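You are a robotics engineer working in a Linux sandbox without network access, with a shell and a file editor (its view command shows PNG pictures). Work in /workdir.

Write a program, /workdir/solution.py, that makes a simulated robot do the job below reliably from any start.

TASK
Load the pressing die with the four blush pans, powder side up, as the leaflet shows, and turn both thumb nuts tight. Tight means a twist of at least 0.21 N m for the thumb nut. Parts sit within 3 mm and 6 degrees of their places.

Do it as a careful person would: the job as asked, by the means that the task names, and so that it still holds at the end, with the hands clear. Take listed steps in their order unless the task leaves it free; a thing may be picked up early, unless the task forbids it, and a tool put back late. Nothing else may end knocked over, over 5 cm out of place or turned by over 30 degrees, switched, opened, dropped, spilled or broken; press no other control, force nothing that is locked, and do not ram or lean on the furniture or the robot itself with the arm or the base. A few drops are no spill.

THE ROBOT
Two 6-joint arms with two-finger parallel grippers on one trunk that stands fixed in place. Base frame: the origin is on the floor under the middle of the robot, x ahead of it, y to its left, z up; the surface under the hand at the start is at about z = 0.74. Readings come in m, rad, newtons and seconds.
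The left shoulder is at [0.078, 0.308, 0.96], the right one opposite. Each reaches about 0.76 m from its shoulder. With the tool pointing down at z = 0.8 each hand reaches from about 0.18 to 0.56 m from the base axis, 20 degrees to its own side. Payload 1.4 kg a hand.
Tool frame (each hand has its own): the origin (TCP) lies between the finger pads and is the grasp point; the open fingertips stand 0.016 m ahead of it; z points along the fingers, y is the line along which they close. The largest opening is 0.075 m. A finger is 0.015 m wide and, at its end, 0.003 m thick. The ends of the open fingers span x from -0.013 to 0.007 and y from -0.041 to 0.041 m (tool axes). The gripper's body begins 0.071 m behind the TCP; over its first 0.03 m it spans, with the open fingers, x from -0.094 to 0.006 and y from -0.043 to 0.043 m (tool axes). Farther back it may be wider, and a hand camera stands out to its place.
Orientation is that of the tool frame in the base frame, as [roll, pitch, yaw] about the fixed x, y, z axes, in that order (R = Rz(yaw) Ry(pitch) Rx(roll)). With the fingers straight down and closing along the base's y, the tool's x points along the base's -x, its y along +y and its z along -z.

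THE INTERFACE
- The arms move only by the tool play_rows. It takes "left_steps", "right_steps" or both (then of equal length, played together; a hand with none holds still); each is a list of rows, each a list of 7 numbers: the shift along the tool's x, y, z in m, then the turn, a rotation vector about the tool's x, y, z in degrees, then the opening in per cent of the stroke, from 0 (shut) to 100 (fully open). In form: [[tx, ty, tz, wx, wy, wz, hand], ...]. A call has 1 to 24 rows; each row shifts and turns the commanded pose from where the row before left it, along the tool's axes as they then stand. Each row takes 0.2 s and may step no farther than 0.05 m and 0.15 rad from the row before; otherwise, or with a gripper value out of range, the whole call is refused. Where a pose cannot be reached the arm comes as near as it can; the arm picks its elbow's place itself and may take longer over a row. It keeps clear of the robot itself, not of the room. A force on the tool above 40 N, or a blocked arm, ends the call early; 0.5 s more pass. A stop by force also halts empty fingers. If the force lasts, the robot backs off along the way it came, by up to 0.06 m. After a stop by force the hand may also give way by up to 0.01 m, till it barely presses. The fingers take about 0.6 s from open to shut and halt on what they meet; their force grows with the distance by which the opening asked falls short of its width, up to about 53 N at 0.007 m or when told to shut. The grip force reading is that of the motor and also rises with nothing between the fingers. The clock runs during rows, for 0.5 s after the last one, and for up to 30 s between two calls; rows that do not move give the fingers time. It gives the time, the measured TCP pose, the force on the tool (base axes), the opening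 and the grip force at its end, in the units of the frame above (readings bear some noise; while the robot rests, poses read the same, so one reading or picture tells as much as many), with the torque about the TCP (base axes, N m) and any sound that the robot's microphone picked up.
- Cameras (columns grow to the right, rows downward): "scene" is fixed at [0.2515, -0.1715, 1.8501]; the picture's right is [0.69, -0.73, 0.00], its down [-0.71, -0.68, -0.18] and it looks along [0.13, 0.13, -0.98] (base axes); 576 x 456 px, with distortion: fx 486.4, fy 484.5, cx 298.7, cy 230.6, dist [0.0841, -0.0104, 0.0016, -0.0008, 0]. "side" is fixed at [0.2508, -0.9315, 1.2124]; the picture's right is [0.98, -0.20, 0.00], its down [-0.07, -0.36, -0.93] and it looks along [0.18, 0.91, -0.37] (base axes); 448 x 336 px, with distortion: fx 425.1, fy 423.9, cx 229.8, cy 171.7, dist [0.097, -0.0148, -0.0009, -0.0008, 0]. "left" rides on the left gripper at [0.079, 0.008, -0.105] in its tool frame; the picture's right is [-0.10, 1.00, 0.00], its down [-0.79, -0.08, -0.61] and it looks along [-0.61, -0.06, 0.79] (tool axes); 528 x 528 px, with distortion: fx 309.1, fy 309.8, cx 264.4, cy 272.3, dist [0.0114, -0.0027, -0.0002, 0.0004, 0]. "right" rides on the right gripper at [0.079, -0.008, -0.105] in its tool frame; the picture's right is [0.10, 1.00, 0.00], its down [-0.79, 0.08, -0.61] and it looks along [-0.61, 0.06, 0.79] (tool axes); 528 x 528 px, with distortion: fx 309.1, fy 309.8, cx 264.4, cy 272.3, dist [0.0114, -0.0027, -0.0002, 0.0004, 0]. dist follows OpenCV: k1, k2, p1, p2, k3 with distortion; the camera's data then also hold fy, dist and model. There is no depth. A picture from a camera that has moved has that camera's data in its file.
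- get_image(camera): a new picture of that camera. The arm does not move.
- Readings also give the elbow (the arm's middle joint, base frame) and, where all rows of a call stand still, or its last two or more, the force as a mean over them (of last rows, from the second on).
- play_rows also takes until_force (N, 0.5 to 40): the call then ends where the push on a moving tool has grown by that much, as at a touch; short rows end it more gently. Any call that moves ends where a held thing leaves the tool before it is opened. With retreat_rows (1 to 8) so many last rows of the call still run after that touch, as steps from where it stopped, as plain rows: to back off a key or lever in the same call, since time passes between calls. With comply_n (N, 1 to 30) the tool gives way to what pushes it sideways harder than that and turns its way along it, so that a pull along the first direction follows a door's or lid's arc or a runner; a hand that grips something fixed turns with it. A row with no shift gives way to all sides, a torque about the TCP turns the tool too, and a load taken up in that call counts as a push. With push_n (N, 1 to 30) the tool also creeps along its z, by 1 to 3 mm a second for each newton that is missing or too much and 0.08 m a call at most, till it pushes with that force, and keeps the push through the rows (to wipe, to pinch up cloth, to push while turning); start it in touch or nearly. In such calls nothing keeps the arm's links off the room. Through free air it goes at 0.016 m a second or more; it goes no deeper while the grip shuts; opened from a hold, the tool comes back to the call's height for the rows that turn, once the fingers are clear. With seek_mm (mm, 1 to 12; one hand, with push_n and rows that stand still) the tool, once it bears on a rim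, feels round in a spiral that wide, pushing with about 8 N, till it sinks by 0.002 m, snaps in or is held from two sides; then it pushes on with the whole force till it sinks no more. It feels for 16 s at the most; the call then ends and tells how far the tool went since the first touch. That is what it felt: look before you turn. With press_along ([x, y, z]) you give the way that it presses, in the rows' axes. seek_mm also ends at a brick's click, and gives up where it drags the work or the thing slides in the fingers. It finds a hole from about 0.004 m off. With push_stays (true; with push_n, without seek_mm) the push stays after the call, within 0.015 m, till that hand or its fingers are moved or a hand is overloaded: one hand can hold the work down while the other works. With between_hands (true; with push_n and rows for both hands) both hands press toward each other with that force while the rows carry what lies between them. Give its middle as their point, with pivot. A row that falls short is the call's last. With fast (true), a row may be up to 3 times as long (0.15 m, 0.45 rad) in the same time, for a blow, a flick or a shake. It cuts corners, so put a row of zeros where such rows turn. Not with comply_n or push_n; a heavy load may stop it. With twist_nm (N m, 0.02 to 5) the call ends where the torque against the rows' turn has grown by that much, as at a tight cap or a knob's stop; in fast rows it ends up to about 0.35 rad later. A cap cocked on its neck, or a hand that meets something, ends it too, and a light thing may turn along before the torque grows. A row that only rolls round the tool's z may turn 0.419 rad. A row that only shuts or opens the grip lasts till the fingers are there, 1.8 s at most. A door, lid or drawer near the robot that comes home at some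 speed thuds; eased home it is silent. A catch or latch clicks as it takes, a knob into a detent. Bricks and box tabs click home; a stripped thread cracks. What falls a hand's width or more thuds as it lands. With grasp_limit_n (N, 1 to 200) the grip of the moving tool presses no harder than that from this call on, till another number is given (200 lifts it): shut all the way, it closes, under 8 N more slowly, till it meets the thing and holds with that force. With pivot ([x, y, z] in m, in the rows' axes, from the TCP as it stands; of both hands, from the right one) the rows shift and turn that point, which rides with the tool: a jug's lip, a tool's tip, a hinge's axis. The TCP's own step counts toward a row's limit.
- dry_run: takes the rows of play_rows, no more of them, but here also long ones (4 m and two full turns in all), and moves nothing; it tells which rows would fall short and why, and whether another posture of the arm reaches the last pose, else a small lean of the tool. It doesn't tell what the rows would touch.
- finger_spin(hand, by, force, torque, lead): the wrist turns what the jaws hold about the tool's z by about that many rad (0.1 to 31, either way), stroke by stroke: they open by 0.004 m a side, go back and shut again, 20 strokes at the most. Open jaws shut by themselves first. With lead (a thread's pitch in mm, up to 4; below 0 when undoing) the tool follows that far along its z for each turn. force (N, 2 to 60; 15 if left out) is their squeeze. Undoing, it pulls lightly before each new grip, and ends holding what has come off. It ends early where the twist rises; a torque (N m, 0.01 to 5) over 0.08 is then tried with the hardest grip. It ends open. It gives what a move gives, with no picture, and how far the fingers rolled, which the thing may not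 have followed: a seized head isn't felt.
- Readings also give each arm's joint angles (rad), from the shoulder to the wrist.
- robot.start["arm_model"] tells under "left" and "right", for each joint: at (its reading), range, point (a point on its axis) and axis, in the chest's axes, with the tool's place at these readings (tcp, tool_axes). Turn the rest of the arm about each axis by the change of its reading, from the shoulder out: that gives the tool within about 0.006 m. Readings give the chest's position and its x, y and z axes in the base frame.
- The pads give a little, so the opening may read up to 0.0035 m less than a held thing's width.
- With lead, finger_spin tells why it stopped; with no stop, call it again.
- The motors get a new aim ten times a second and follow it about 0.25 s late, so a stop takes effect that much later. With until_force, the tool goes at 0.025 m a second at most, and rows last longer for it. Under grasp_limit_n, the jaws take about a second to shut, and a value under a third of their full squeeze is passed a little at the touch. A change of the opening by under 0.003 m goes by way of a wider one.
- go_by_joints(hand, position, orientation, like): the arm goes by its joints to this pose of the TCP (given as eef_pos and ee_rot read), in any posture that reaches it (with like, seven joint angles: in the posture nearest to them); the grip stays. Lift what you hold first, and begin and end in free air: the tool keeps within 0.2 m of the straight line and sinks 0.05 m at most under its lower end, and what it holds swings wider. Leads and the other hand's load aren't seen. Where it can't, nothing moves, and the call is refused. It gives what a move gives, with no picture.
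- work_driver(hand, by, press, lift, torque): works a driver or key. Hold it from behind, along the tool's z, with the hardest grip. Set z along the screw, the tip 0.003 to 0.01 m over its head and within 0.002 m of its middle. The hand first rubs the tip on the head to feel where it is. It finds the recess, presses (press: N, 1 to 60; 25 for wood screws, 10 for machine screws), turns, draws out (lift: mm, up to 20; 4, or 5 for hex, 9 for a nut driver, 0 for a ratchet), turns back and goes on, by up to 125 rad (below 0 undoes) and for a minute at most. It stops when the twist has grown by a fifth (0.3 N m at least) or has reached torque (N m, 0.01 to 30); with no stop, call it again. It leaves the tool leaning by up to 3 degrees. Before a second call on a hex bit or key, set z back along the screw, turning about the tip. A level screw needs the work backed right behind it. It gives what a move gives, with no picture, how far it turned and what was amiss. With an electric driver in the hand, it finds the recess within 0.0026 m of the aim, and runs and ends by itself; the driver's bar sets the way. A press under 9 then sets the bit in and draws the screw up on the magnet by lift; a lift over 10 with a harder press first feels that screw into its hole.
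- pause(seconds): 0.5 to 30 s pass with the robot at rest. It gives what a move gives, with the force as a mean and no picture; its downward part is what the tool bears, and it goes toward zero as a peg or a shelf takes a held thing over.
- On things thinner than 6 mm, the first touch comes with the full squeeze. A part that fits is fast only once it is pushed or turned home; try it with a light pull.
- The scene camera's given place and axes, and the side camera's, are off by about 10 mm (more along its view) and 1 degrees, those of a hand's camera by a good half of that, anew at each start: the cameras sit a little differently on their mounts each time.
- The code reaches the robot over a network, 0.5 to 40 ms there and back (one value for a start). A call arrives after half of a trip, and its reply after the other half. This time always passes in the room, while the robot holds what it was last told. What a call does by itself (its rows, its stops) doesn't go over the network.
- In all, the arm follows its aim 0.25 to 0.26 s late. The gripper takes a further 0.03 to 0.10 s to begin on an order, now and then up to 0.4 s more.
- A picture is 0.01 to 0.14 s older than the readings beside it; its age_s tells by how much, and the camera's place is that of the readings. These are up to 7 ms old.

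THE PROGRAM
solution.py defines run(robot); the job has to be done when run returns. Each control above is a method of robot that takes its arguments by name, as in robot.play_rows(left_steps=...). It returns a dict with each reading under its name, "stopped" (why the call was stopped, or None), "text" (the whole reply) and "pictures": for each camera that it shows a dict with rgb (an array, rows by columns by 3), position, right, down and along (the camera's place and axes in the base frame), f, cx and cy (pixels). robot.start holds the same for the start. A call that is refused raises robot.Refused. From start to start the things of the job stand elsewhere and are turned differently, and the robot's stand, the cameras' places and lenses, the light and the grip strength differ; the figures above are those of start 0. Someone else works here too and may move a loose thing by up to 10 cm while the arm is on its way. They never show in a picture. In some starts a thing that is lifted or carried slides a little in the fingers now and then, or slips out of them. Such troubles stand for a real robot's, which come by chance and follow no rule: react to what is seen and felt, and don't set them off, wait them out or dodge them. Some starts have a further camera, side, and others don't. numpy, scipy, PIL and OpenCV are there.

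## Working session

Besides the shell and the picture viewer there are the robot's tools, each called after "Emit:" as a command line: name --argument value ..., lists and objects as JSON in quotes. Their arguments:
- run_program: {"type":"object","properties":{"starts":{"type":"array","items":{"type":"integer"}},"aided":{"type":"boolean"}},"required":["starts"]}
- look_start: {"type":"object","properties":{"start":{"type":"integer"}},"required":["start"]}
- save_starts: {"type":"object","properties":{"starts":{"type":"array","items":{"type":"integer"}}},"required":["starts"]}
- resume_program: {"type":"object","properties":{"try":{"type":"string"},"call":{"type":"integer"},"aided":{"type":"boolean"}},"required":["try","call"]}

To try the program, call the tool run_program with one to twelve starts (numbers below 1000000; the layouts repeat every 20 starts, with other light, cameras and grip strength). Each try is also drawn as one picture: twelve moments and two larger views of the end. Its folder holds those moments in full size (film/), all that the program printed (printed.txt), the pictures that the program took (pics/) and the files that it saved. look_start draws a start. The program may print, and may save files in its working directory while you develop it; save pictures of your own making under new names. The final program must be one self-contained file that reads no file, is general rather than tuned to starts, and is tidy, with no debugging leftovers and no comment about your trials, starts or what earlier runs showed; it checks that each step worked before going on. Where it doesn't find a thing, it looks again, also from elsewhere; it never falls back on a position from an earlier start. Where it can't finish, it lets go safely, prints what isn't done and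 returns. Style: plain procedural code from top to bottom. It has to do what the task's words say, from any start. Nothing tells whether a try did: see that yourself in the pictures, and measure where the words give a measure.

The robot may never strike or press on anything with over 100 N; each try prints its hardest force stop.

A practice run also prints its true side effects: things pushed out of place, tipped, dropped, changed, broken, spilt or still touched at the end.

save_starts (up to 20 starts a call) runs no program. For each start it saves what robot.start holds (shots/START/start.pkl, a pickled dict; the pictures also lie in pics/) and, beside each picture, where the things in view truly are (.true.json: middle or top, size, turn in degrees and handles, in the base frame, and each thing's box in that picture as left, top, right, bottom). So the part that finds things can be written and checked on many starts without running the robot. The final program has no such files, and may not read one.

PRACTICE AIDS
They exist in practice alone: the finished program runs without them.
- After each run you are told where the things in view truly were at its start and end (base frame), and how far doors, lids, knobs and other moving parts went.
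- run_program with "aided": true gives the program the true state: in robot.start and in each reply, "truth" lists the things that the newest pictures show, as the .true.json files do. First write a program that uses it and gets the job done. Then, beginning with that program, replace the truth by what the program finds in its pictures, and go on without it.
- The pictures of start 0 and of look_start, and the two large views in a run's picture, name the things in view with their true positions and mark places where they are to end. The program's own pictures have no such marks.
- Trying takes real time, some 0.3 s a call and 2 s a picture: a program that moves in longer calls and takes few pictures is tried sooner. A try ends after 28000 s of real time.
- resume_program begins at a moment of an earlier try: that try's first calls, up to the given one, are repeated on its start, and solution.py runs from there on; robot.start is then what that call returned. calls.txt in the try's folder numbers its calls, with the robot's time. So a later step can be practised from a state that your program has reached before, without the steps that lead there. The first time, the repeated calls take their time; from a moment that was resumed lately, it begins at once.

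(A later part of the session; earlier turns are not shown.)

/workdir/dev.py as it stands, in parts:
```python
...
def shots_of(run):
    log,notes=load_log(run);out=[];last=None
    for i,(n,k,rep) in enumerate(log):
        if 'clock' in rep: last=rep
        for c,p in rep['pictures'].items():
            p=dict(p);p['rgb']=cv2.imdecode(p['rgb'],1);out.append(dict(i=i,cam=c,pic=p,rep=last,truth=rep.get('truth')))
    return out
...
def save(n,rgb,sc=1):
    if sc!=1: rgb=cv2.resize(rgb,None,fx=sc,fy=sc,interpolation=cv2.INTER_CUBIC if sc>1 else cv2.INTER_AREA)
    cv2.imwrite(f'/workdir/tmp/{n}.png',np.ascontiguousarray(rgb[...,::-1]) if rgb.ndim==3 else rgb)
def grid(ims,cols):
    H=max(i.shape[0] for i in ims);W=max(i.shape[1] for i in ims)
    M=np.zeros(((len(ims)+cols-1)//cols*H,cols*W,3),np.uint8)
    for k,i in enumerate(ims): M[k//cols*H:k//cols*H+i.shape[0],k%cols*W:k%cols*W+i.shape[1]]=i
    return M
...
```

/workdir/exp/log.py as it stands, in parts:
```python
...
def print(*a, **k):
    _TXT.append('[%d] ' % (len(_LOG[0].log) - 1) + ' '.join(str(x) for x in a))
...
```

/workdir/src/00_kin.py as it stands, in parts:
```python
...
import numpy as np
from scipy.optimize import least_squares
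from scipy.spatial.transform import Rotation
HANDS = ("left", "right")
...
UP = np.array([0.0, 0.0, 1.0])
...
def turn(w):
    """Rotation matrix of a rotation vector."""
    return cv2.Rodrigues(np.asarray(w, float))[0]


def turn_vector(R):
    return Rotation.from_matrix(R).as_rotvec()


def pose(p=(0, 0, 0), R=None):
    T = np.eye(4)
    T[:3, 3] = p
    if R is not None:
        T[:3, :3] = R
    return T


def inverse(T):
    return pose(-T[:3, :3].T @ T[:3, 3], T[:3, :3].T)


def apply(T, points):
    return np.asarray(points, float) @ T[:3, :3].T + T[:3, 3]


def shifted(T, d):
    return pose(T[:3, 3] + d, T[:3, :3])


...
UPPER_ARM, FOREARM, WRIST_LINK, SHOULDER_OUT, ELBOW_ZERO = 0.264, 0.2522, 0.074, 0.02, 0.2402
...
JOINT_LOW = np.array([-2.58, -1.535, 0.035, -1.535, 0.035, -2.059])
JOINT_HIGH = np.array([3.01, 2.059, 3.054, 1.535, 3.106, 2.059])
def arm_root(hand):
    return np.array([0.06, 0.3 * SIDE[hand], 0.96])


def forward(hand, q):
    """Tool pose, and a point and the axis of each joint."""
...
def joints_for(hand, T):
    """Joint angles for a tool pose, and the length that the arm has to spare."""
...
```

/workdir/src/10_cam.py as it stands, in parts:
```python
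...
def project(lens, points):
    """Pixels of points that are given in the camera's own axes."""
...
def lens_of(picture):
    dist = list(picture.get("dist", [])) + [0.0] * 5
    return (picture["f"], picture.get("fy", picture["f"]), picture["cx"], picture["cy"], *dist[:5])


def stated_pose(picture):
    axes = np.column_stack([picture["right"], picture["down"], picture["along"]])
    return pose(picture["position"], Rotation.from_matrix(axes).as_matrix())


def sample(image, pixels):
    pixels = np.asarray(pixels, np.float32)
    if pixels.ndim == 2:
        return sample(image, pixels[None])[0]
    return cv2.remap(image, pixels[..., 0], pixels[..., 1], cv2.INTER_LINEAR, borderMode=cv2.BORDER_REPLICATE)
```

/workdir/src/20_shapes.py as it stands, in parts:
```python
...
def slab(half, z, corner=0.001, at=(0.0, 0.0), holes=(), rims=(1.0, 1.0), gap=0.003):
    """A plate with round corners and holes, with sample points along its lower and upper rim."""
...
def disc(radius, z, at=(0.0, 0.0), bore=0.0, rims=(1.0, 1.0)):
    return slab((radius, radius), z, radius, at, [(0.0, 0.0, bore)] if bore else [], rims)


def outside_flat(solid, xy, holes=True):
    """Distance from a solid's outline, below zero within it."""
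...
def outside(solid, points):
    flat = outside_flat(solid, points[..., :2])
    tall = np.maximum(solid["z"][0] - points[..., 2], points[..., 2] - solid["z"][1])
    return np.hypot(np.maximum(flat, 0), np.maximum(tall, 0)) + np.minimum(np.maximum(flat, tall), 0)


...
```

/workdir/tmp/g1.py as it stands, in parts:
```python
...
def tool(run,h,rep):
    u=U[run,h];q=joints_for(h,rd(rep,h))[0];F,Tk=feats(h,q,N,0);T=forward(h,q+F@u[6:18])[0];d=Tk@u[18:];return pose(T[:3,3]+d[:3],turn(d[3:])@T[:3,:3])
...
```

```bash
cd /workdir && cat $(ls -d runs/* | tail -1)/out.txt | tr -s ' '
```

```text
[2] right 6.1 err mm [-0. -2.3 0.6] deg [-0.05 0.08 0.08] dq [-4. -5. 5. 0. -3. -5.] F [0.1, -1.0, 0.1] None spare 0.038
[3] wait 7.2 err mm [ 0.1 -2.2 0.6] dq [-4. -4. 4. 1. -3. -5.] [-2.0, -0.8, 0.2] [0.04, 0.02, 0.02]
[4] wait 8.7 err mm [ 0.1 -2.2 0.6] dq [-4. -4. 4. 1. -3. -5.] [-0.6, -1.3, 0.0] [0.0, -0.02, -0.01]
[5] wait 11.2 err mm [ 0.1 -2.2 0.6] dq [-4. -4. 4. 1. -3. -5.] [-1.0, -0.2, 0.2] [0.03, 0.0, 0.0]
[6] wait 15.7 err mm [ 0.1 -2.1 0.5] dq [-4. -4. 4. 1. -2. -4.] [0.3, -2.1, 0.3] [-0.02, -0.02, -0.02]
[7] wait 24.2 err mm [ 0.1 -2.1 0.4] dq [-4. -4. 4. 0. -2. -4.] [0.2, 0.4, 0.1] [0.02, 0.01, 0.01]
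[7] [0, 0, -0.01]
[8] right 24.9 err mm [-0.3 -1.5 0.4] deg [-0.09 0.19 0.08] dq [-2. -1. -0. 5. -2. -3.] F [0.4, 0.7, -0.1] None spare 0.041
[9] wait 26.4 err mm [-0.4 -1.5 0.4] dq [-2. -2. 1. 5. -2. -3.] [-0.1, -0.1, 0.3] [0.01, 0.0, 0.02]
[10] wait 28.9 err mm [-0.5 -1.6 0.2] dq [-2. -3. 3. 3. -2. -3.] [-0.7, 0.1, -1.5] [0.01, 0.01, 0.0]
[11] wait 33.5 err mm [-0.6 -1.6 0. ] dq [-3. -1. -0. 6. -3. -3.] [0.1, -0.4, 0.1] [-0.06, 0.02, 0.03]
[11] [0.003, 0, 0]
[12] right 34.4 err mm [ 0.4 -0.9 -0.2] deg [ 0.19 -0.01 0.08] dq [-3. -3. 6. -6. -5. -2.] F [2.7, 2.0, 0.7] None spare 0.038
[13] wait 35.9 err mm [-0.1 -1.4 -0.8] dq [-3. -5. 12. -8. -3. -2.] [0.9, -0.4, 1.0] [0.03, 0.0, -0.01]
[14] wait 38.4 err mm [-0.2 -1.4 -0.9] dq [-3. -5. 13. -9. -3. -2.] [1.1, 0.4, 0.5] [0.0, 0.01, -0.03]
[15] wait 42.9 err mm [-0.2 -1.4 -1. ] dq [-3. -5. 13. -9. -3. -2.] [0.0, -0.8, -0.2] [-0.02, 0.02, 0.01]
[15] [-0.001, 0, 0]
[16] right 43.6 err mm [-0.5 -1.4 -2.1] deg [0. 0.22 0.02] dq [-3. -1. 9. -5. -3. -2.] F [0.8, 1.5, -0.4] None spare 0.039
[17] wait 45.1 err mm [-0.5 -1.4 -2.1] dq [-3. -1. 9. -5. -3. -2.] [1.0, -0.1, 0.3] [-0.03, 0.02, 0.0]
[18] wait 47.7 err mm [-0.5 -1.5 -2.1] dq [-3. -1. 9. -5. -3. -2.] [1.0, 1.2, 0.8] [0.01, -0.02, 0.01]
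[19] wait 52.2 err mm [-0.6 -1.5 -2. ] dq [-3. -2. 10. -5. -3. -2.] [1.4, 0.8, -1.2] [0.0, -0.04, 0.0]
[19] [0, 0.002, 0]
[20] right 52.9 err mm [ 1.1 -1.2 1.1] deg [ 0.14 -0.16 0.13] dq [-4. -3. 3. -3. -4. -5.] F [-1.6, -1.6, 0.3] None spare 0.038
[21] wait 54.4 err mm [ 1.1 -1.1 1.1] dq [-4. -3. 3. -4. -6. -5.] [-1.3, -0.4, -1.2] [0.01, 0.0, 0.02]
[22] wait 56.9 err mm [ 1.1 -1.1 1.1] dq [-4. -3. 3. -4. -6. -5.] [-0.6, -1.6, -0.2] [0.01, 0.01, -0.03]
[23] wait 61.4 err mm [ 1.1 -1.1 1. ] dq [-4. -3. 3. -4. -6. -5.] [-0.5, -0.5, -0.6] [-0.02, 0.04, 0.01]
[23] [0, -0.0005, 0]
[24] right 62.1 err mm [ 1.1 -0.5 1. ] deg [ 0.23 -0.12 0.19] dq [-3. -2. 0. -3. -5. -4.] F [-0.9, -1.0, 1.1] None spare 0.039
[25] wait 63.7 err mm [ 1.1 -0.5 1. ] dq [-3. -2. 0. -3. -5. -4.] [-1.1, 0.1, 0.4] [0.0, 0.03, 0.0]
[26] wait 66.2 err mm [ 1.1 -0.5 1. ] dq [-2. -1. -1. -2. -3. -4.] [0.3, -0.6, 0.5] [0.04, 0.02, 0.04]
[27] wait 70.7 err mm [ 1.1 -0.5 0.9] dq [-2. -1. -0. -2. -3. -4.] [-0.8, -0.3, -0.7] [-0.02, 0.05, -0.04]
[27] dither
[28] right 71.4 err mm [ 0.4 -1.3 1.8] deg [ 0.27 -0.23 0.19] dq [ -3. -11. 14. -10. -5. -5.] F [-0.2, 0.2, -0.1] None spare 0.027
[29] right 72.1 err mm [-0.3 -0. 1.2] deg [-0.1 0.18 -0.1 ] dq [ 0. 2. -10. 12. 1. 2.] F [2.1, 1.1, 0.5] None spare 0.039
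[31] wait 76.3 err mm [1. 0.2 1.5] dq [-1. -2. -0. -3. -0. 0.] [-1.4, -0.6, 0.3] [0.02, 0.0, -0.02]
[32] wait 78.8 err mm [1.1 0.2 1.5] dq [-1. -2. -1. -3. -0. 0.] [-1.2, -0.8, 0.0] [0.02, -0.01, 0.0]
[33] right 79.5 err mm [ 0.7 0.3 -1.4] deg [ 0.03 -0.01 -0.07] dq [-0. 4. -2. -3. 0. 1.] F [-0.6, -0.2, -0.3] None spare 0.037
[34] right 80.2 err mm [ 1.1 -0.8 1.6] deg [ 0.1 -0.05 0.13] dq [-3. 0. -6. 4. -4. -4.] F [-0.8, 0.1, 0.9] None spare 0.039
[36] wait 86.6 err mm [ 0.5 -0.3 -0.7] dq [-0. 4. -4. 1. 2. -1.] [1.0, 0.9, -0.1] [0.01, 0.02, -0.05]
[37] wait 89.1 err mm [ 0.4 -0.4 -0.6] dq [-0. 4. -5. 3. 2. -1.] [1.0, 0.4, -1.2] [0.0, -0.07, 0.02]
[37] touch
[38] right 90.4 err mm [-1.6 0.5 1.8] deg [-0.1 0.07 0.06] dq [ 2. -6. 2. 6. 2. 1.] F [-1.5, 0.6, -0.4] None spare 0.076
[39] right 92.1 err mm [-1. 2.9 3. ] deg [-0.1 -0.11 0.2 ] dq [ 7. -6. -1. 6. 4. 2.] F [-1.6, 0.2, -0.2] None spare 0.097
[40] right 95.3 err mm [ 0.9 1. 25.7] deg [-0.06 -0.1 0.06] dq [ 2. -52. -19. 70. 2. -0.] F [-0.1, 0.3, 1.4] stopped in row 13 (right hand): the force on the tool changed by as much as was asked; the commanded pose now lies on the row's line, as far along as the tool got spare 0.102
[40] clock: 95.3
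left_eef_pos: [0.318, 0.1027, 0.9746]
left_ee_rot: [3.14, 0.002, 3.14]
left_wrist_force: [-0.1, 0.5, -0.2]
left_wrist_torque: [0.02, 0.0, 0.0]
left_finger_gap: 0.075
left_gripper_force: 0.0
left_joint angles: [0.579, 0.342, 0.0, 1.445, 1.354, 1.573, 0.578]
left_elbow: [0.151, 0.241, 1.2091]
right_eef_pos: [0.5509, -0.139, 0.7757]
right_ee_rot: [-3.14, 0.525, -2.878]
right_wrist_force: [-0.1, 0.3, 1.4]
right_wrist_torque: [0.0, 0.04, -0.02]
right_finger_gap: 0.0044
right_gripper_force: 0.1
right_joint angles: [0.323, 0.846, 0.0, 1.503, 0.267, 1.602, 0.051]
right_elbow: [0.266, -0.231, 1.135]
right joints allow a turn about the tool's z of: [1.92, -2.094]
chest position: [-0.0001, 0.0, 0.96]
chest axes: [[1.0, 0.0, 0.0], [0.0, 1.0, 0.0], [0.0, 0.0, 1.0]]
stopped in row 13 (right hand): the force on the tool changed by as much as was asked; the commanded pose now lies on the row's line, as far along as the tool got [0.5509, -0.139, 0.7757]
[41] wait 96.8 err mm [-0.2 0.4 0.1] dq [ 1. -2. 3. -4. 1. 1.] [0.3, 0.5, 1.8] [0.01, 0.03, -0.01]
[42] right 98.1 err mm [-0.4 1. 1.5] deg [ 0.03 -0.11 0.11] dq [ 2. -5. 2. 0. 0. 0.] F [-1.2, -0.2, 6.0] None spare 0.100
[43] right 99.4 err mm [-0.4 0.8 3.2] deg [ 0.03 -0.11 0. ] dq [ 2. -8. 2. 5. 1. 2.] F [-3.6, -1.3, 5.0] None spare 0.100
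[44] right 100.8 err mm [-0.7 1.1 4.6] deg [ 0.03 -0.11 0.11] dq [ 3. -12. 2. 8. 0. 0.] F [-1.3, -0.4, 9.2] None spare 0.100
[45] right 102.1 err mm [-0.4 0.2 6.2] deg [ 0.03 -0.11 0. ] dq [ 1. -15. 1. 12. 0. 1.] F [-3.8, -1.6, 8.9] None spare 0.100
[46] right 103.4 err mm [-0.5 -0.3 7.8] deg [0. 0. 0.] dq [ -0. -18. -1. 19. -0. -0.] F [-4.3, -1.6, 13.0] None spare 0.100
[47] wait 106.9 err mm [-0.4 -0.3 7.8] dq [ -0. -18. -2. 20. -0. -0.] [-4.6, -1.7, 12.4] [0.0, 0.1, 0.0]
[48] wait 112.4 err mm [-0.4 -0.3 7.8] dq [ -0. -18. -2. 20. -0. -0.] [-5.6, -0.4, 13.2] [0.01, 0.09, 0.01]
[49] right 113.7 err mm [-0.1 0.1 3.7] deg [ 0.03 -0.11 0. ] dq [ 0. -9. 1. 6. 0. 0.] F [-2.6, -0.2, 6.5] None spare 0.100
[50] right 115.1 err mm [0.2 0.7 0.3] deg [ 0.06 -0.22 -0. ] dq [ 1. -2. 3. -6. 1. 1.] F [1.5, 0.1, 0.7] None spare 0.099
[51] right 116.4 err mm [-0.9 -0.3 -0.7] deg [0. 0. 0.] dq [ 0. -2. 7. -5. 0. 0.] F [-0.3, 0.2, -0.7] None spare 0.099
[52] right 117.7 err mm [-1.2 0.1 -1.3] deg [-0.03 0.11 0. ] dq [ 1. -0. 5. -3. 0. 1.] F [-0.4, 0.3, -0.4] None spare 0.098
[53] wait 121.2 err mm [-1. 0.2 -1. ] dq [ 1. -1. 7. -5. 1. 1.] [-0.2, -0.3, 0.1] [0.02, 0.0, -0.01]
```

```bash
cd /workdir
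cat > tmp/t.py <<'EOF'
exec(open('/workdir/dev.py').read())
ss=shots_of('006_start2')
print([(s['i'],s['cam']) for s in ss])
save('a',grid([s['pic']['rgb'] for s in ss[-4:]],2))
EOF
OMP_NUM_THREADS=1 python3 tmp/t.py; cat tmp/col2.py | head -40
```

```text
[(0, 'scene'), (0, 'right'), (0, 'left'), (0, 'side'), (4, 'left'), (6, 'left'), (8, 'left'), (10, 'left'), (12, 'left'), (15, 'left'), (17, 'left'), (19, 'left'), (21, 'left'), (23, 'left'), (27, 'right'), (31, 'left'), (33, 'left'), (35, 'left')]
exec(open('/workdir/kinfit.py').read())
V=pickle.load(open('tmp/V.pkl','rb'));rng=np.random.default_rng(0);D={};refs={}
for p,C,mask,i,y0,cam in V:
    def px(P):
        pc=apply(inverse(C),P);uv=project(lens_of(p),pc);ok=(pc[:,2]>.03)&(uv>1).all(1)&(uv<np.array(mask.shape[::-1])-2).all(1);uv=uv[ok];uv=uv[~mask[uv[:,1].astype(int),uv[:,0].astype(int)]]
        return sample(p['rgb'].astype('f4'),uv) if len(uv) else np.zeros((0,3))
    b=px(rng.uniform([.41,y0-.3,.752],[.49,y0+.13,.752],(300,3)))
    if len(b)<30: continue
    ref=np.median(b,0);refs.setdefault((cam,i) if cam!='scene' else cam,[]).append(ref)
    def add(n,c): D.setdefault(n,[]).append(np.log((c+6)/(ref+6)))
    add('board',b[:40]);add('wood',px(rng.uniform([.25,y0-.35,.74],[.39,y0+.4,.74],(80,3))))
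    for t in truth_of(i):
        if 'size' not in t or t['name']=='die base':continue
        if t['size'][0]<.04: r=t['size'][0]*.28;P=rng.uniform(-1,1,(12,3))*[r,r,.008 if 'punch' in t['name'] else 0]+[0,0,.005]
        else: P=(rng.uniform(-1,1,(12,3))*[.1,0,0]+[0,t['size'][1]/2-.005,t['size'][2]/2])@turn(UP*t['yaw']*DEG).T
        add(t['name'],px(P+t['centre']))
for k,v in refs.items(): print(k,np.min(v,0).round(),np.median(v,0).round(),np.max(v,0).round())
im=np.full((800,1600,3),255,np.uint8)
col={'wood':(190,150,110),'board':(150,150,150),'black sock tray':(90,0,120),'nest plate':(0,220,220),'guide plate':(0,0,255),'pressure bar':(255,0,0),'blush pan':(255,100,220),'brass punch':(220,200,0),'thrust collar':(0,170,0),'thumb nut':(0,0,0)}
for a in np.arange(-2,2.01,.25):
    for o in(0,800): cv2.line(im,(int(o+300+a*330),0),(int(o+300+a*330),800),(225,225,225)) if -.9<a<1.5 else 0;cv2.putText(im,'%.2f'%a,(int(o+300+a*330),12),0,.4,(0,0,0)) if -.9<a<1.5 else 0
    cv2.line(im,(0,int(250-a*300)),(1600,int(250-a*300)),(225,225,225));cv2.putText(im,'%.2f'%a,(0,int(250-a*300)),0,.4,(0,0,0))
for n,c in col.items():
    for r,g,b in np.vstack(D[n]):
        cv2.circle(im,(int(300+(r-g)*330),int(250-(b-g)*300)),1,c,-1);cv2.circle(im,(int(1100+(r-b)*330),int(250-g*300)),1,c,-1)
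save('a',im)
```

View /workdir/tmp/a.png

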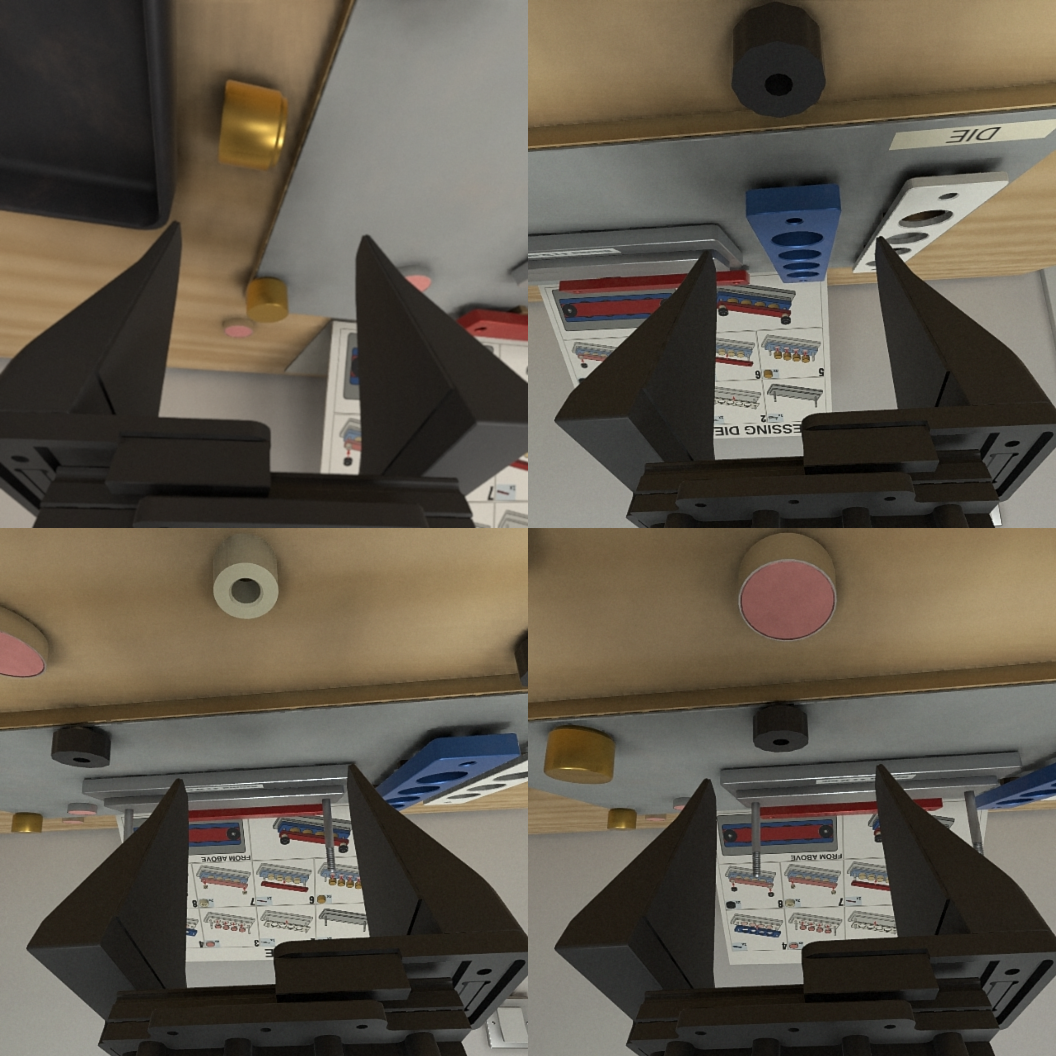

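```bash
cd /workdir && cat > src/25_parts.py <<'EOF'
# ---------------------------------------------------------------- the parts and the gripper

TABLE, BOARD_TOP = 0.74, 0.752
PLATFORM, POST_TOP = 0.022, 0.0897
POSTS = (-0.098, 0.098)
POCKETS = (-0.063, -0.021, 0.021, 0.063)
PLATES = ("nest plate", "guide plate", "pressure bar")
SMALL_PARTS = {"blush pan": 4, "brass punch": 4, "thumb nut": 2, "thrust collar": 2}


def plate(half_width, half_height, post_hole, pocket):
    holes = [(0.0, y, post_hole) for y in POSTS] + [(0.0, y, pocket) for y in POCKETS if pocket]
    return [slab((half_width, 0.112), (-half_height, half_height), 0.003, holes=holes)]


SHAPES = {
    "board": [slab((0.144, 0.309), (-0.012, 0.0), 0.0085, rims=(0, 1), gap=0.006),
              slab((0.0066, 0.0353), (0.0, 0.0002), 0.0001, (-0.132, 0.26), rims=(0, 1))],
    "die": [slab((0.045, 0.12), (0.001, 0.014), 0.003, rims=(0.4, 0.7)),
            slab((0.023, 0.1118), (0.014, PLATFORM), 0.002, rims=(0.4, 0.7)),
            slab((0.0061, 0.0401), (0.014, 0.0142), 0.0001, (-0.0345, 0.0), rims=(0, 1))]
    + [disc(0.004, (PLATFORM, 0.067), (0.0, y), rims=(0, 0)) for y in POSTS]
    + [disc(0.00385, (0.067, POST_TOP), (0.0, y), rims=(0, 1)) for y in POSTS],
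    "nest plate": plate(0.025, 0.003, 0.00436, 0.0163),
    "guide plate": plate(0.025, 0.007, 0.00443, 0.01725),
    "pressure bar": plate(0.015, 0.006, 0.0043, 0),
    "blush pan": [disc(0.016, (-0.005, 0.0048), rims=(0.5, 0)), disc(0.0157, (0.0048, 0.005), rims=(0, 1))],
    "brass punch": [disc(0.0165, (-0.01, 0.013)), disc(0.0148, (-0.013, -0.01), rims=(1, 0))],
    "thrust collar": [disc(0.01, (-0.005, 0.005), bore=0.0044)],
    "thumb nut": [disc(0.0147, (-0.0045, 0.0085), bore=0.004), disc(0.008, (-0.0085, -0.0045), bore=0.004, rims=(1, 0))],
    "tray": [slab((0.09, 0.095), (-0.0175, 0.0175), 0.012)],
}

# Sections of a finger: tool z, the x of its back and front edge, and its thickness.
FINGER = np.array([[16.6, -6, 5.1, 3.0], [5, -16.5, 5.2, 5.0], [-11, -31, 5.3, 7.8], [-30, -52, 5.4, 15.7],
                   [-47, -80, 5.5, 21.5], [-63, -94, 6, 23]]) / 1000
# Lines of a finger that stand out in the hand's camera: x, y from the pad, z.
FINGER_LINES = [np.array(line) / 1000 for line in (
    [[5.11, 3.2, 15], [5.17, 4.95, 5], [5.24, 6.7, -5], [5.27, 7.8, -11], [5.33, 11.5, -20], [5.39, 15.65, -30], [5.47, 20.6, -42]],
    [[-8.16, 0.25, 14], [-15.53, 0.18, 6], [-24.45, 0.59, -4], [-34.59, 1.34, -15], [-45.42, 2.07, -27]],
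    [[5.11, 0.9, 16.63], [5.11, 1.9, 16.63]])]
STROKE = 0.0755


def corners(xs, ys, zs):
    return np.array([[x, y, z] for z in zs for y in ys for x in xs])


def finger_blocks(gap):
    """The fingers as convex blocks of eight corners, in the tool's axes."""
    return [np.vstack([corners((back, front), (side * gap / 2, side * (gap / 2 + thick)), [z]) for z, back, front, thick in pair])
            for side in (1, -1) for pair in zip(FINGER, FINGER[1:])]


def housing_blocks(gap):
    wide = max(0.043, gap / 2 + 0.025)
    camera = corners(*[(-0.012, 0.012), (-0.021, 0.021), (-0.012, 0.012)]) @ turn([0, 0.66, 0]) + [0.0876, 0, -0.116]
    return [corners((-0.095, 0.008), (-wide, wide), (-0.085, -0.058)), corners((-0.075, -0.013), (-0.031, 0.031), (-0.2, -0.085)),
            corners((-0.013, 0.08), (-0.013, 0.013), (-0.125, -0.115)), camera]


def skin(block, spacing):
    """Points on the faces of a block."""
    cube = block.reshape(2, 2, 2, 3)
    steps = [np.linspace(0, 1, 2 + int(np.linalg.norm(np.diff(cube, axis=k), axis=-1).max() / spacing)) for k in range(3)]
    points = np.einsum("ai,bj,ck,ijkd->abcd", *[np.column_stack([1 - s, s]) for s in steps], cube)
    on_face = np.ones(points.shape[:3], bool)
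    on_face[1:-1, 1:-1, 1:-1] = False
    return points[on_face]


def finger_edges(gap):
    rows = []
    for side in (1, -1):
        for line in FINGER_LINES:
            line = (line + [0, gap / 2, 0]) * [1, side, 1]
            for a, b in zip(line, line[1:]):
                count = 2 + int(np.linalg.norm(b - a) / 0.002)
                rows += [[*(a + (b - a) * (i + 0.5) / count), *((b - a) / count), 1.0] for i in range(count)]
    return np.array(rows)


def extent(kind):
    """Half the size of a part along its own axes, and the middle of that box."""
    low = np.min([[*(solid["at"] - solid["half"]), solid["z"][0]] for solid in SHAPES[kind]], 0)
    high = np.max([[*(solid["at"] + solid["half"]), solid["z"][1]] for solid in SHAPES[kind]], 0)
    return (high - low) / 2, (high + low) / 2


def surface(kind):
    """Points on a part's outside."""
    points = []
    for solid in SHAPES[kind]:
        outline = slab(solid["half"], solid["z"], solid["corner"], rims=(1, 0), gap=0.006)["rim"][:, :2]
        outline = outline[::2] if kind in SMALL_PARTS else outline
        (z0, z1), rings = solid["z"], []
        rings += [(1.0, z) for z in np.linspace(z0, z1, 2 + int((z1 - z0) / 0.004))]
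        rings += [(scale, z) for z in (z0, z1) for scale in (0.25, 0.5, 0.75)]
        points += [np.column_stack([scale * outline + solid["at"], np.full(len(outline), z)]) for scale, z in rings]
    return np.vstack(points)


HALF = {kind: extent(kind)[0] for kind in SHAPES}
SURFACE = {kind: surface(kind) for kind in SHAPES}


EOF
cat > src/30_belief.py <<'EOF'
# ---------------------------------------------------------------- where things are
# One Kalman filter holds the errors of both arms, the mounts of the cameras and the pose of every part.
# A body is a dict; its pose "T" is given in its parent (a hand, the die), or in the base frame.

EYE = {"left": ([0.0793, 0.008, -0.1048], [-0.4962, -0.5479, 1.6013]), "right": ([0.0793, -0.008, -0.1048], [-0.5331, -0.4841, 1.4153])}
LINK_MASSES = np.array([1.2, 0.85, 0.46, 0.36, 0.7])
# An arm's errors: joint offsets, joint give per N m, shift and turn of its root, and a slow drift of the tool.
ARM_ERRORS = np.array([0] * 6 + [0, 0.6, 1.2, 4.5, 15, 15] + [0, 0, 0, 0, -17, 0] + [0] * 6) / 1000
ARM_SPREAD = np.array([15, 15, 15, 65, 20, 45] + [0.01, 0.5, 0.8, 3, 8, 8] + [20, 5, 5, 7, 8, 7] + [0.8] * 3 + [2.5] * 3) / 1000


def twisted(t):
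    return pose(t[:3], turn(t[3:]))


def twist_of(T):
    return np.concatenate([T[:3, 3], turn_vector(T[:3, :3])])


def adjoint(T):
    A = np.zeros((6, 6))
    A[:3, :3] = A[3:, 3:] = T[:3, :3]
    A[:3, 3:] = np.cross(T[:3, 3], T[:3, :3].T).T
    return A


def gravity_torques(hand, q):
    T, points, axes = forward(hand, q)
    middles = np.vstack([(points[1:4] + points[2:5]) / 2, points[4], apply(T, [-0.04, 0, -0.1])])
    carried = (np.arange(1, 6) >= np.arange(6)[:, None]) * LINK_MASSES
    lever = carried @ middles - carried.sum(1)[:, None] * points
    return 9.81 * (lever[:, 0] * axes[:, 1] - lever[:, 1] * axes[:, 0])


def root_error(arm):
    root = pose(arm_root(arm["hand"]))
    return root @ twisted(arm["errors"][12:18]) @ inverse(root)


def true_links(arm, q):
    """True tool pose, joint points and joint axes at these joint readings."""
    e, B = arm["errors"], root_error(arm)
    T, points, axes = forward(arm["hand"], q + e[:6] + e[6:12] * gravity_torques(arm["hand"], q))
    return B @ T @ twisted(e[18:]), apply(B, points), axes @ B[:3, :3].T


def readings_for(arm, T):
    """Joint readings that truly put the tool at T, and how far within the arm's range they lie (m; below zero, out of it)."""
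    hand, e = arm["hand"], arm["errors"]
    q, spare = joints_for(hand, inverse(root_error(arm)) @ T @ inverse(twisted(e[18:])))
    q = q - e[:6]
    q = q - e[6:12] * gravity_torques(hand, q)
    read_spare = (UPPER_ARM + FOREARM) * (1 - np.cos(max(q[2] - ELBOW_ZERO, 0) / 2))
    return q, min(spare - 0.003, read_spare - 0.006, 0.2 * (np.minimum(q - JOINT_LOW, JOINT_HIGH - q).min() - 0.04))


def place(body):
    return body["T"] if body["parent"] is None else place(body["parent"]) @ body["T"]


def add_body(world, kind, T, spread, parent=None):
    n = len(world["P"])
    body = {"kind": kind, "T": T, "parent": parent, "slot": slice(n, n + len(spread)), "known": False}
    world["P"] = block_diag(world["P"], np.diag(np.square(spread)))
    world["bodies"].append(body)
    return body


def new_world(robot):
    start = robot.start
    world = {"robot": robot, "P": np.zeros((0, 0)), "bodies": [], "cameras": {}, "grey": {}, "random": np.random.default_rng(0)}
    for hand in HANDS:
        arm = world[hand] = add_body(world, "arm", None, ARM_SPREAD)
        arm.update(hand=hand, errors=ARM_ERRORS.copy(), q=joints_for(hand, read_pose(start, hand))[0], aim=read_pose(start, hand),
                   opening=100.0, load=None)
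        world["cameras"][hand] = add_body(world, "camera", pose(EYE[hand][0], turn(EYE[hand][1])), [0.005, 0.005, 0.009] + [0.025] * 3, arm)
    world["cameras"]["scene"] = add_body(world, "camera", stated_pose(start["pictures"]["scene"]), [0.012, 0.012, 0.025] + [0.018] * 3)
    take_readings(world, start)
    for hand in HANDS:
        G = (adjoint(inverse(world[hand]["T"])) @ sensitivity(world, world[hand]))[:3]
        absorb(world, G, np.zeros((3, 3)), np.eye(3) / 0.007 ** 2, np.zeros(3))
    kinds = ["board", "die", *PLATES, "tray"] + [kind for kind, count in SMALL_PARTS.items() for _ in range(count)]
    world["things"] = [add_body(world, kind, pose(), [1.0] * 6) for kind in kinds]
    world.update({thing["kind"]: thing for thing in world["things"] if thing["kind"] not in SMALL_PARTS})
    return world


def read_pose(reply, hand):
    return pose(reply[hand + "_eef_pos"], Rotation.from_euler("xyz", reply[hand + "_ee_rot"]).as_matrix())


def take_readings(world, reply):
    """Follow the arms; the farther one has moved, the less is known of its drift."""
    world["reply"], P = reply, world["P"]
    for hand in HANDS:
        arm = world[hand]
        q = joints_for(hand, read_pose(reply, hand))[0]
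        kept = np.exp(-np.linalg.norm(q - arm["q"]) / 0.8)
        drift = slice(arm["slot"].stop - 6, arm["slot"].stop)
        P[drift] *= kept
        P[:, drift] *= kept
        P[drift, drift] += (1 - kept ** 2) * np.diag(ARM_SPREAD[18:] ** 2)
        arm["errors"][18:] *= kept
        arm.update(q=q, read=read_pose(reply, hand), gap=reply[hand + "_finger_gap"], T=true_links(arm, q)[0],
                   force=np.array(reply.get(hand + "_mean force", reply[hand + "_wrist_force"])))


def sensitivity(world, body):
    """How the body moves in the base frame with each number of the filter."""
    J = np.zeros((6, len(world["P"]))) if body["parent"] is None else sensitivity(world, body["parent"])
    if body["kind"] == "arm":
        T, points, axes = true_links(body, body["q"])
        joints = np.vstack([np.cross(points, axes).T, axes.T])
        J[:, body["slot"]] = np.hstack([joints, joints * gravity_torques(body["hand"], body["q"]),
                                        adjoint(pose(arm_root(body["hand"]))), adjoint(T)])
    else:
        J[:, body["slot"]] = adjoint(place(body))
    return J


def relative_sensitivity(world, bodies, viewer):
    J = sensitivity(world, viewer)
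    return np.vstack([adjoint(inverse(place(body))) @ (sensitivity(world, body) - J) for body in bodies])


def nudge(world, change):
    for body in world["bodies"]:
        if body["kind"] == "arm":
            body["errors"] = body["errors"] + change[body["slot"]]
            body["T"] = true_links(body, body["q"])[0]
        else:
            body["T"] = body["T"] @ twisted(change[body["slot"]])


def absorb(world, G, floor, H, pull):
    """Kalman update with a measurement of G x that has the information H and a systematic error of covariance floor."""
    PG = world["P"] @ G.T
    gain = PG @ np.linalg.inv(np.eye(len(G)) + H @ (G @ PG + floor))
    nudge(world, gain @ pull)
    P = world["P"] - gain @ H @ PG.T
    world["P"] = (P + P.T) / 2


def set_body(world, body, T, spread, parent=None, seen_from=None):
    """Start a body afresh at T; when a camera has seen it there, it shares that camera's error."""
    body.update(T=T if parent is None else inverse(place(parent)) @ T, parent=parent, known=True)
    rows = np.zeros((6, len(world["P"])))
    if seen_from is not None:
        rows = adjoint(inverse(T)) @ (sensitivity(world, seen_from) - (0 if parent is None else sensitivity(world, parent)))
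    replace_rows(world, body, rows)
    loosen(world, body, spread)


def replace_rows(world, body, rows):
    F = np.eye(len(world["P"]))
    F[body["slot"]] = rows
    world["P"] = F @ world["P"] @ F.T


def attach(world, body, parent):
    """From now on the body moves with this parent (None: with nothing)."""
    T, J = place(body), sensitivity(world, body)
    body.update(T=T if parent is None else inverse(place(parent)) @ T, parent=parent)
    replace_rows(world, body, adjoint(inverse(T)) @ (J - (0 if parent is None else sensitivity(world, parent))))


def loosen(world, body, spread):
    """The body may have moved by about so much, along and about its own axes."""
    last = slice(body["slot"].stop - 6, body["slot"].stop)
    world["P"][last, last] += np.diag(np.square(spread))


def pin(world, body, T, spread, to=None):
    """Take in that the body lies at T, within so much along and about its own axes."""
    G = relative_sensitivity(world, [body], to or world["board"])
    H = np.diag(1 / np.square(spread))
    absorb(world, G, np.zeros((6, 6)), H, H @ twist_of(inverse(place(body)) @ T))


def lying_about(world, without=()):
    """The known things that no hand holds."""
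    return [thing for thing in world["things"] if thing["known"] and not any(thing is other for other in without)
            and not any(thing is world[hand]["load"] for hand in HANDS)]


def ground_height(world, xy, without=()):
    """Height of what lies level beneath these points, the posts aside."""
    z = np.full(xy.shape[:-1], TABLE)
    for thing in lying_about(world, without):
        T = place(thing)
        if thing["kind"] not in SMALL_PARTS and thing["kind"] != "tray":
            local = (xy - T[:2, 3]) @ T[:2, :2]
            if np.all(np.abs(local) < HALF[thing["kind"]][:2], axis=-1).any():
                for solid in SHAPES[thing["kind"]][:2]:
                    z = np.where(outside_flat(solid, local, False) < 0, np.maximum(z, T[2, 3] + solid["z"][1]), z)
    return z


def at_rest(world, thing, T):
    """The pose lowered or raised till the thing rests on what is beneath it."""
    points = apply(T, SURFACE[thing["kind"]])
    return shifted(T, UP * np.max(ground_height(world, points[:, :2], [thing]) - points[:, 2]))


EOF
sed -i 's/^from scipy.optimize import least_squares/from scipy.linalg import block_diag/' src/00_kin.py
sed -i '1a from scipy.optimize import least_squares' dev.py
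cat > tmp/t.py <<'EOF'
exec(open('/workdir/dev.py').read())
V=pickle.load(open('tmp/V.pkl','rb'));rng=np.random.default_rng(0);refs={}
for p,C,mask,i,y0,cam in V:
    pc=apply(inverse(C),rng.uniform([.41,y0-.3,.752],[.49,y0+.13,.752],(300,3)));uv=project(lens_of(p),pc);ok=(pc[:,2]>.03)&(uv>1).all(1)&(uv<np.array(mask.shape[::-1])-2).all(1);uv=uv[ok];uv=uv[~mask[uv[:,1].astype(int),uv[:,0].astype(int)]]
    if len(uv)<30: continue
    r,g,b=np.log(np.median(sample(p['rgb'].astype('f4'),uv),0)+6);refs.setdefault((cam,i) if cam!='scene' else cam,[]).append([r-g,b-g,r-b,np.exp(g)])
for k,v in refs.items(): print(k,np.min(v,0).round(2),np.median(v,0).round(2),np.max(v,0).round(2))
print({k:len(v) for k,v in SURFACE.items()})
EOF
OMP_NUM_THREADS=1 python3 tmp/t.py
```

```text
('left', 2) [ -0.04  -0.05   0.01 100.19] [ -0.02  -0.04   0.01 121.91] [ -0.01  -0.03   0.03 136.1 ]
('right', 2) [  0.    -0.05   0.05 112.29] [  0.01  -0.04   0.05 134.1 ] [  0.04  -0.04   0.08 147.56]
('left', 20) [  0.01  -0.07   0.07 104.  ] [  0.02  -0.06   0.08 116.28] [  0.04  -0.05   0.1  128.25]
('right', 20) [ -0.03  -0.08   0.01 130.41] [ -0.02  -0.04   0.02 163.54] [ -0.01  -0.04   0.06 174.67]
('left', 25) [ -0.01  -0.    -0.01 128.53] [  0.     0.01  -0.   141.51] [  0.02   0.01   0.01 153.41]
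('right', 25) [ -0.    -0.02  -0.   115.09] [  0.01   0.     0.01 130.75] [  0.03   0.01   0.03 144.98]
scene [ -0.06  -0.11  -0.08 107.78] [  0.01  -0.03   0.04 129.94] [  0.08   0.03   0.19 167.98]
{'board': 3590, 'die': 3222, 'nest plate': 774, 'guide plate': 946, 'pressure bar': 880, 'blush pan': 432, 'brass punch': 504, 'thrust collar': 240, 'thumb nut': 336, 'tray': 2496}
```

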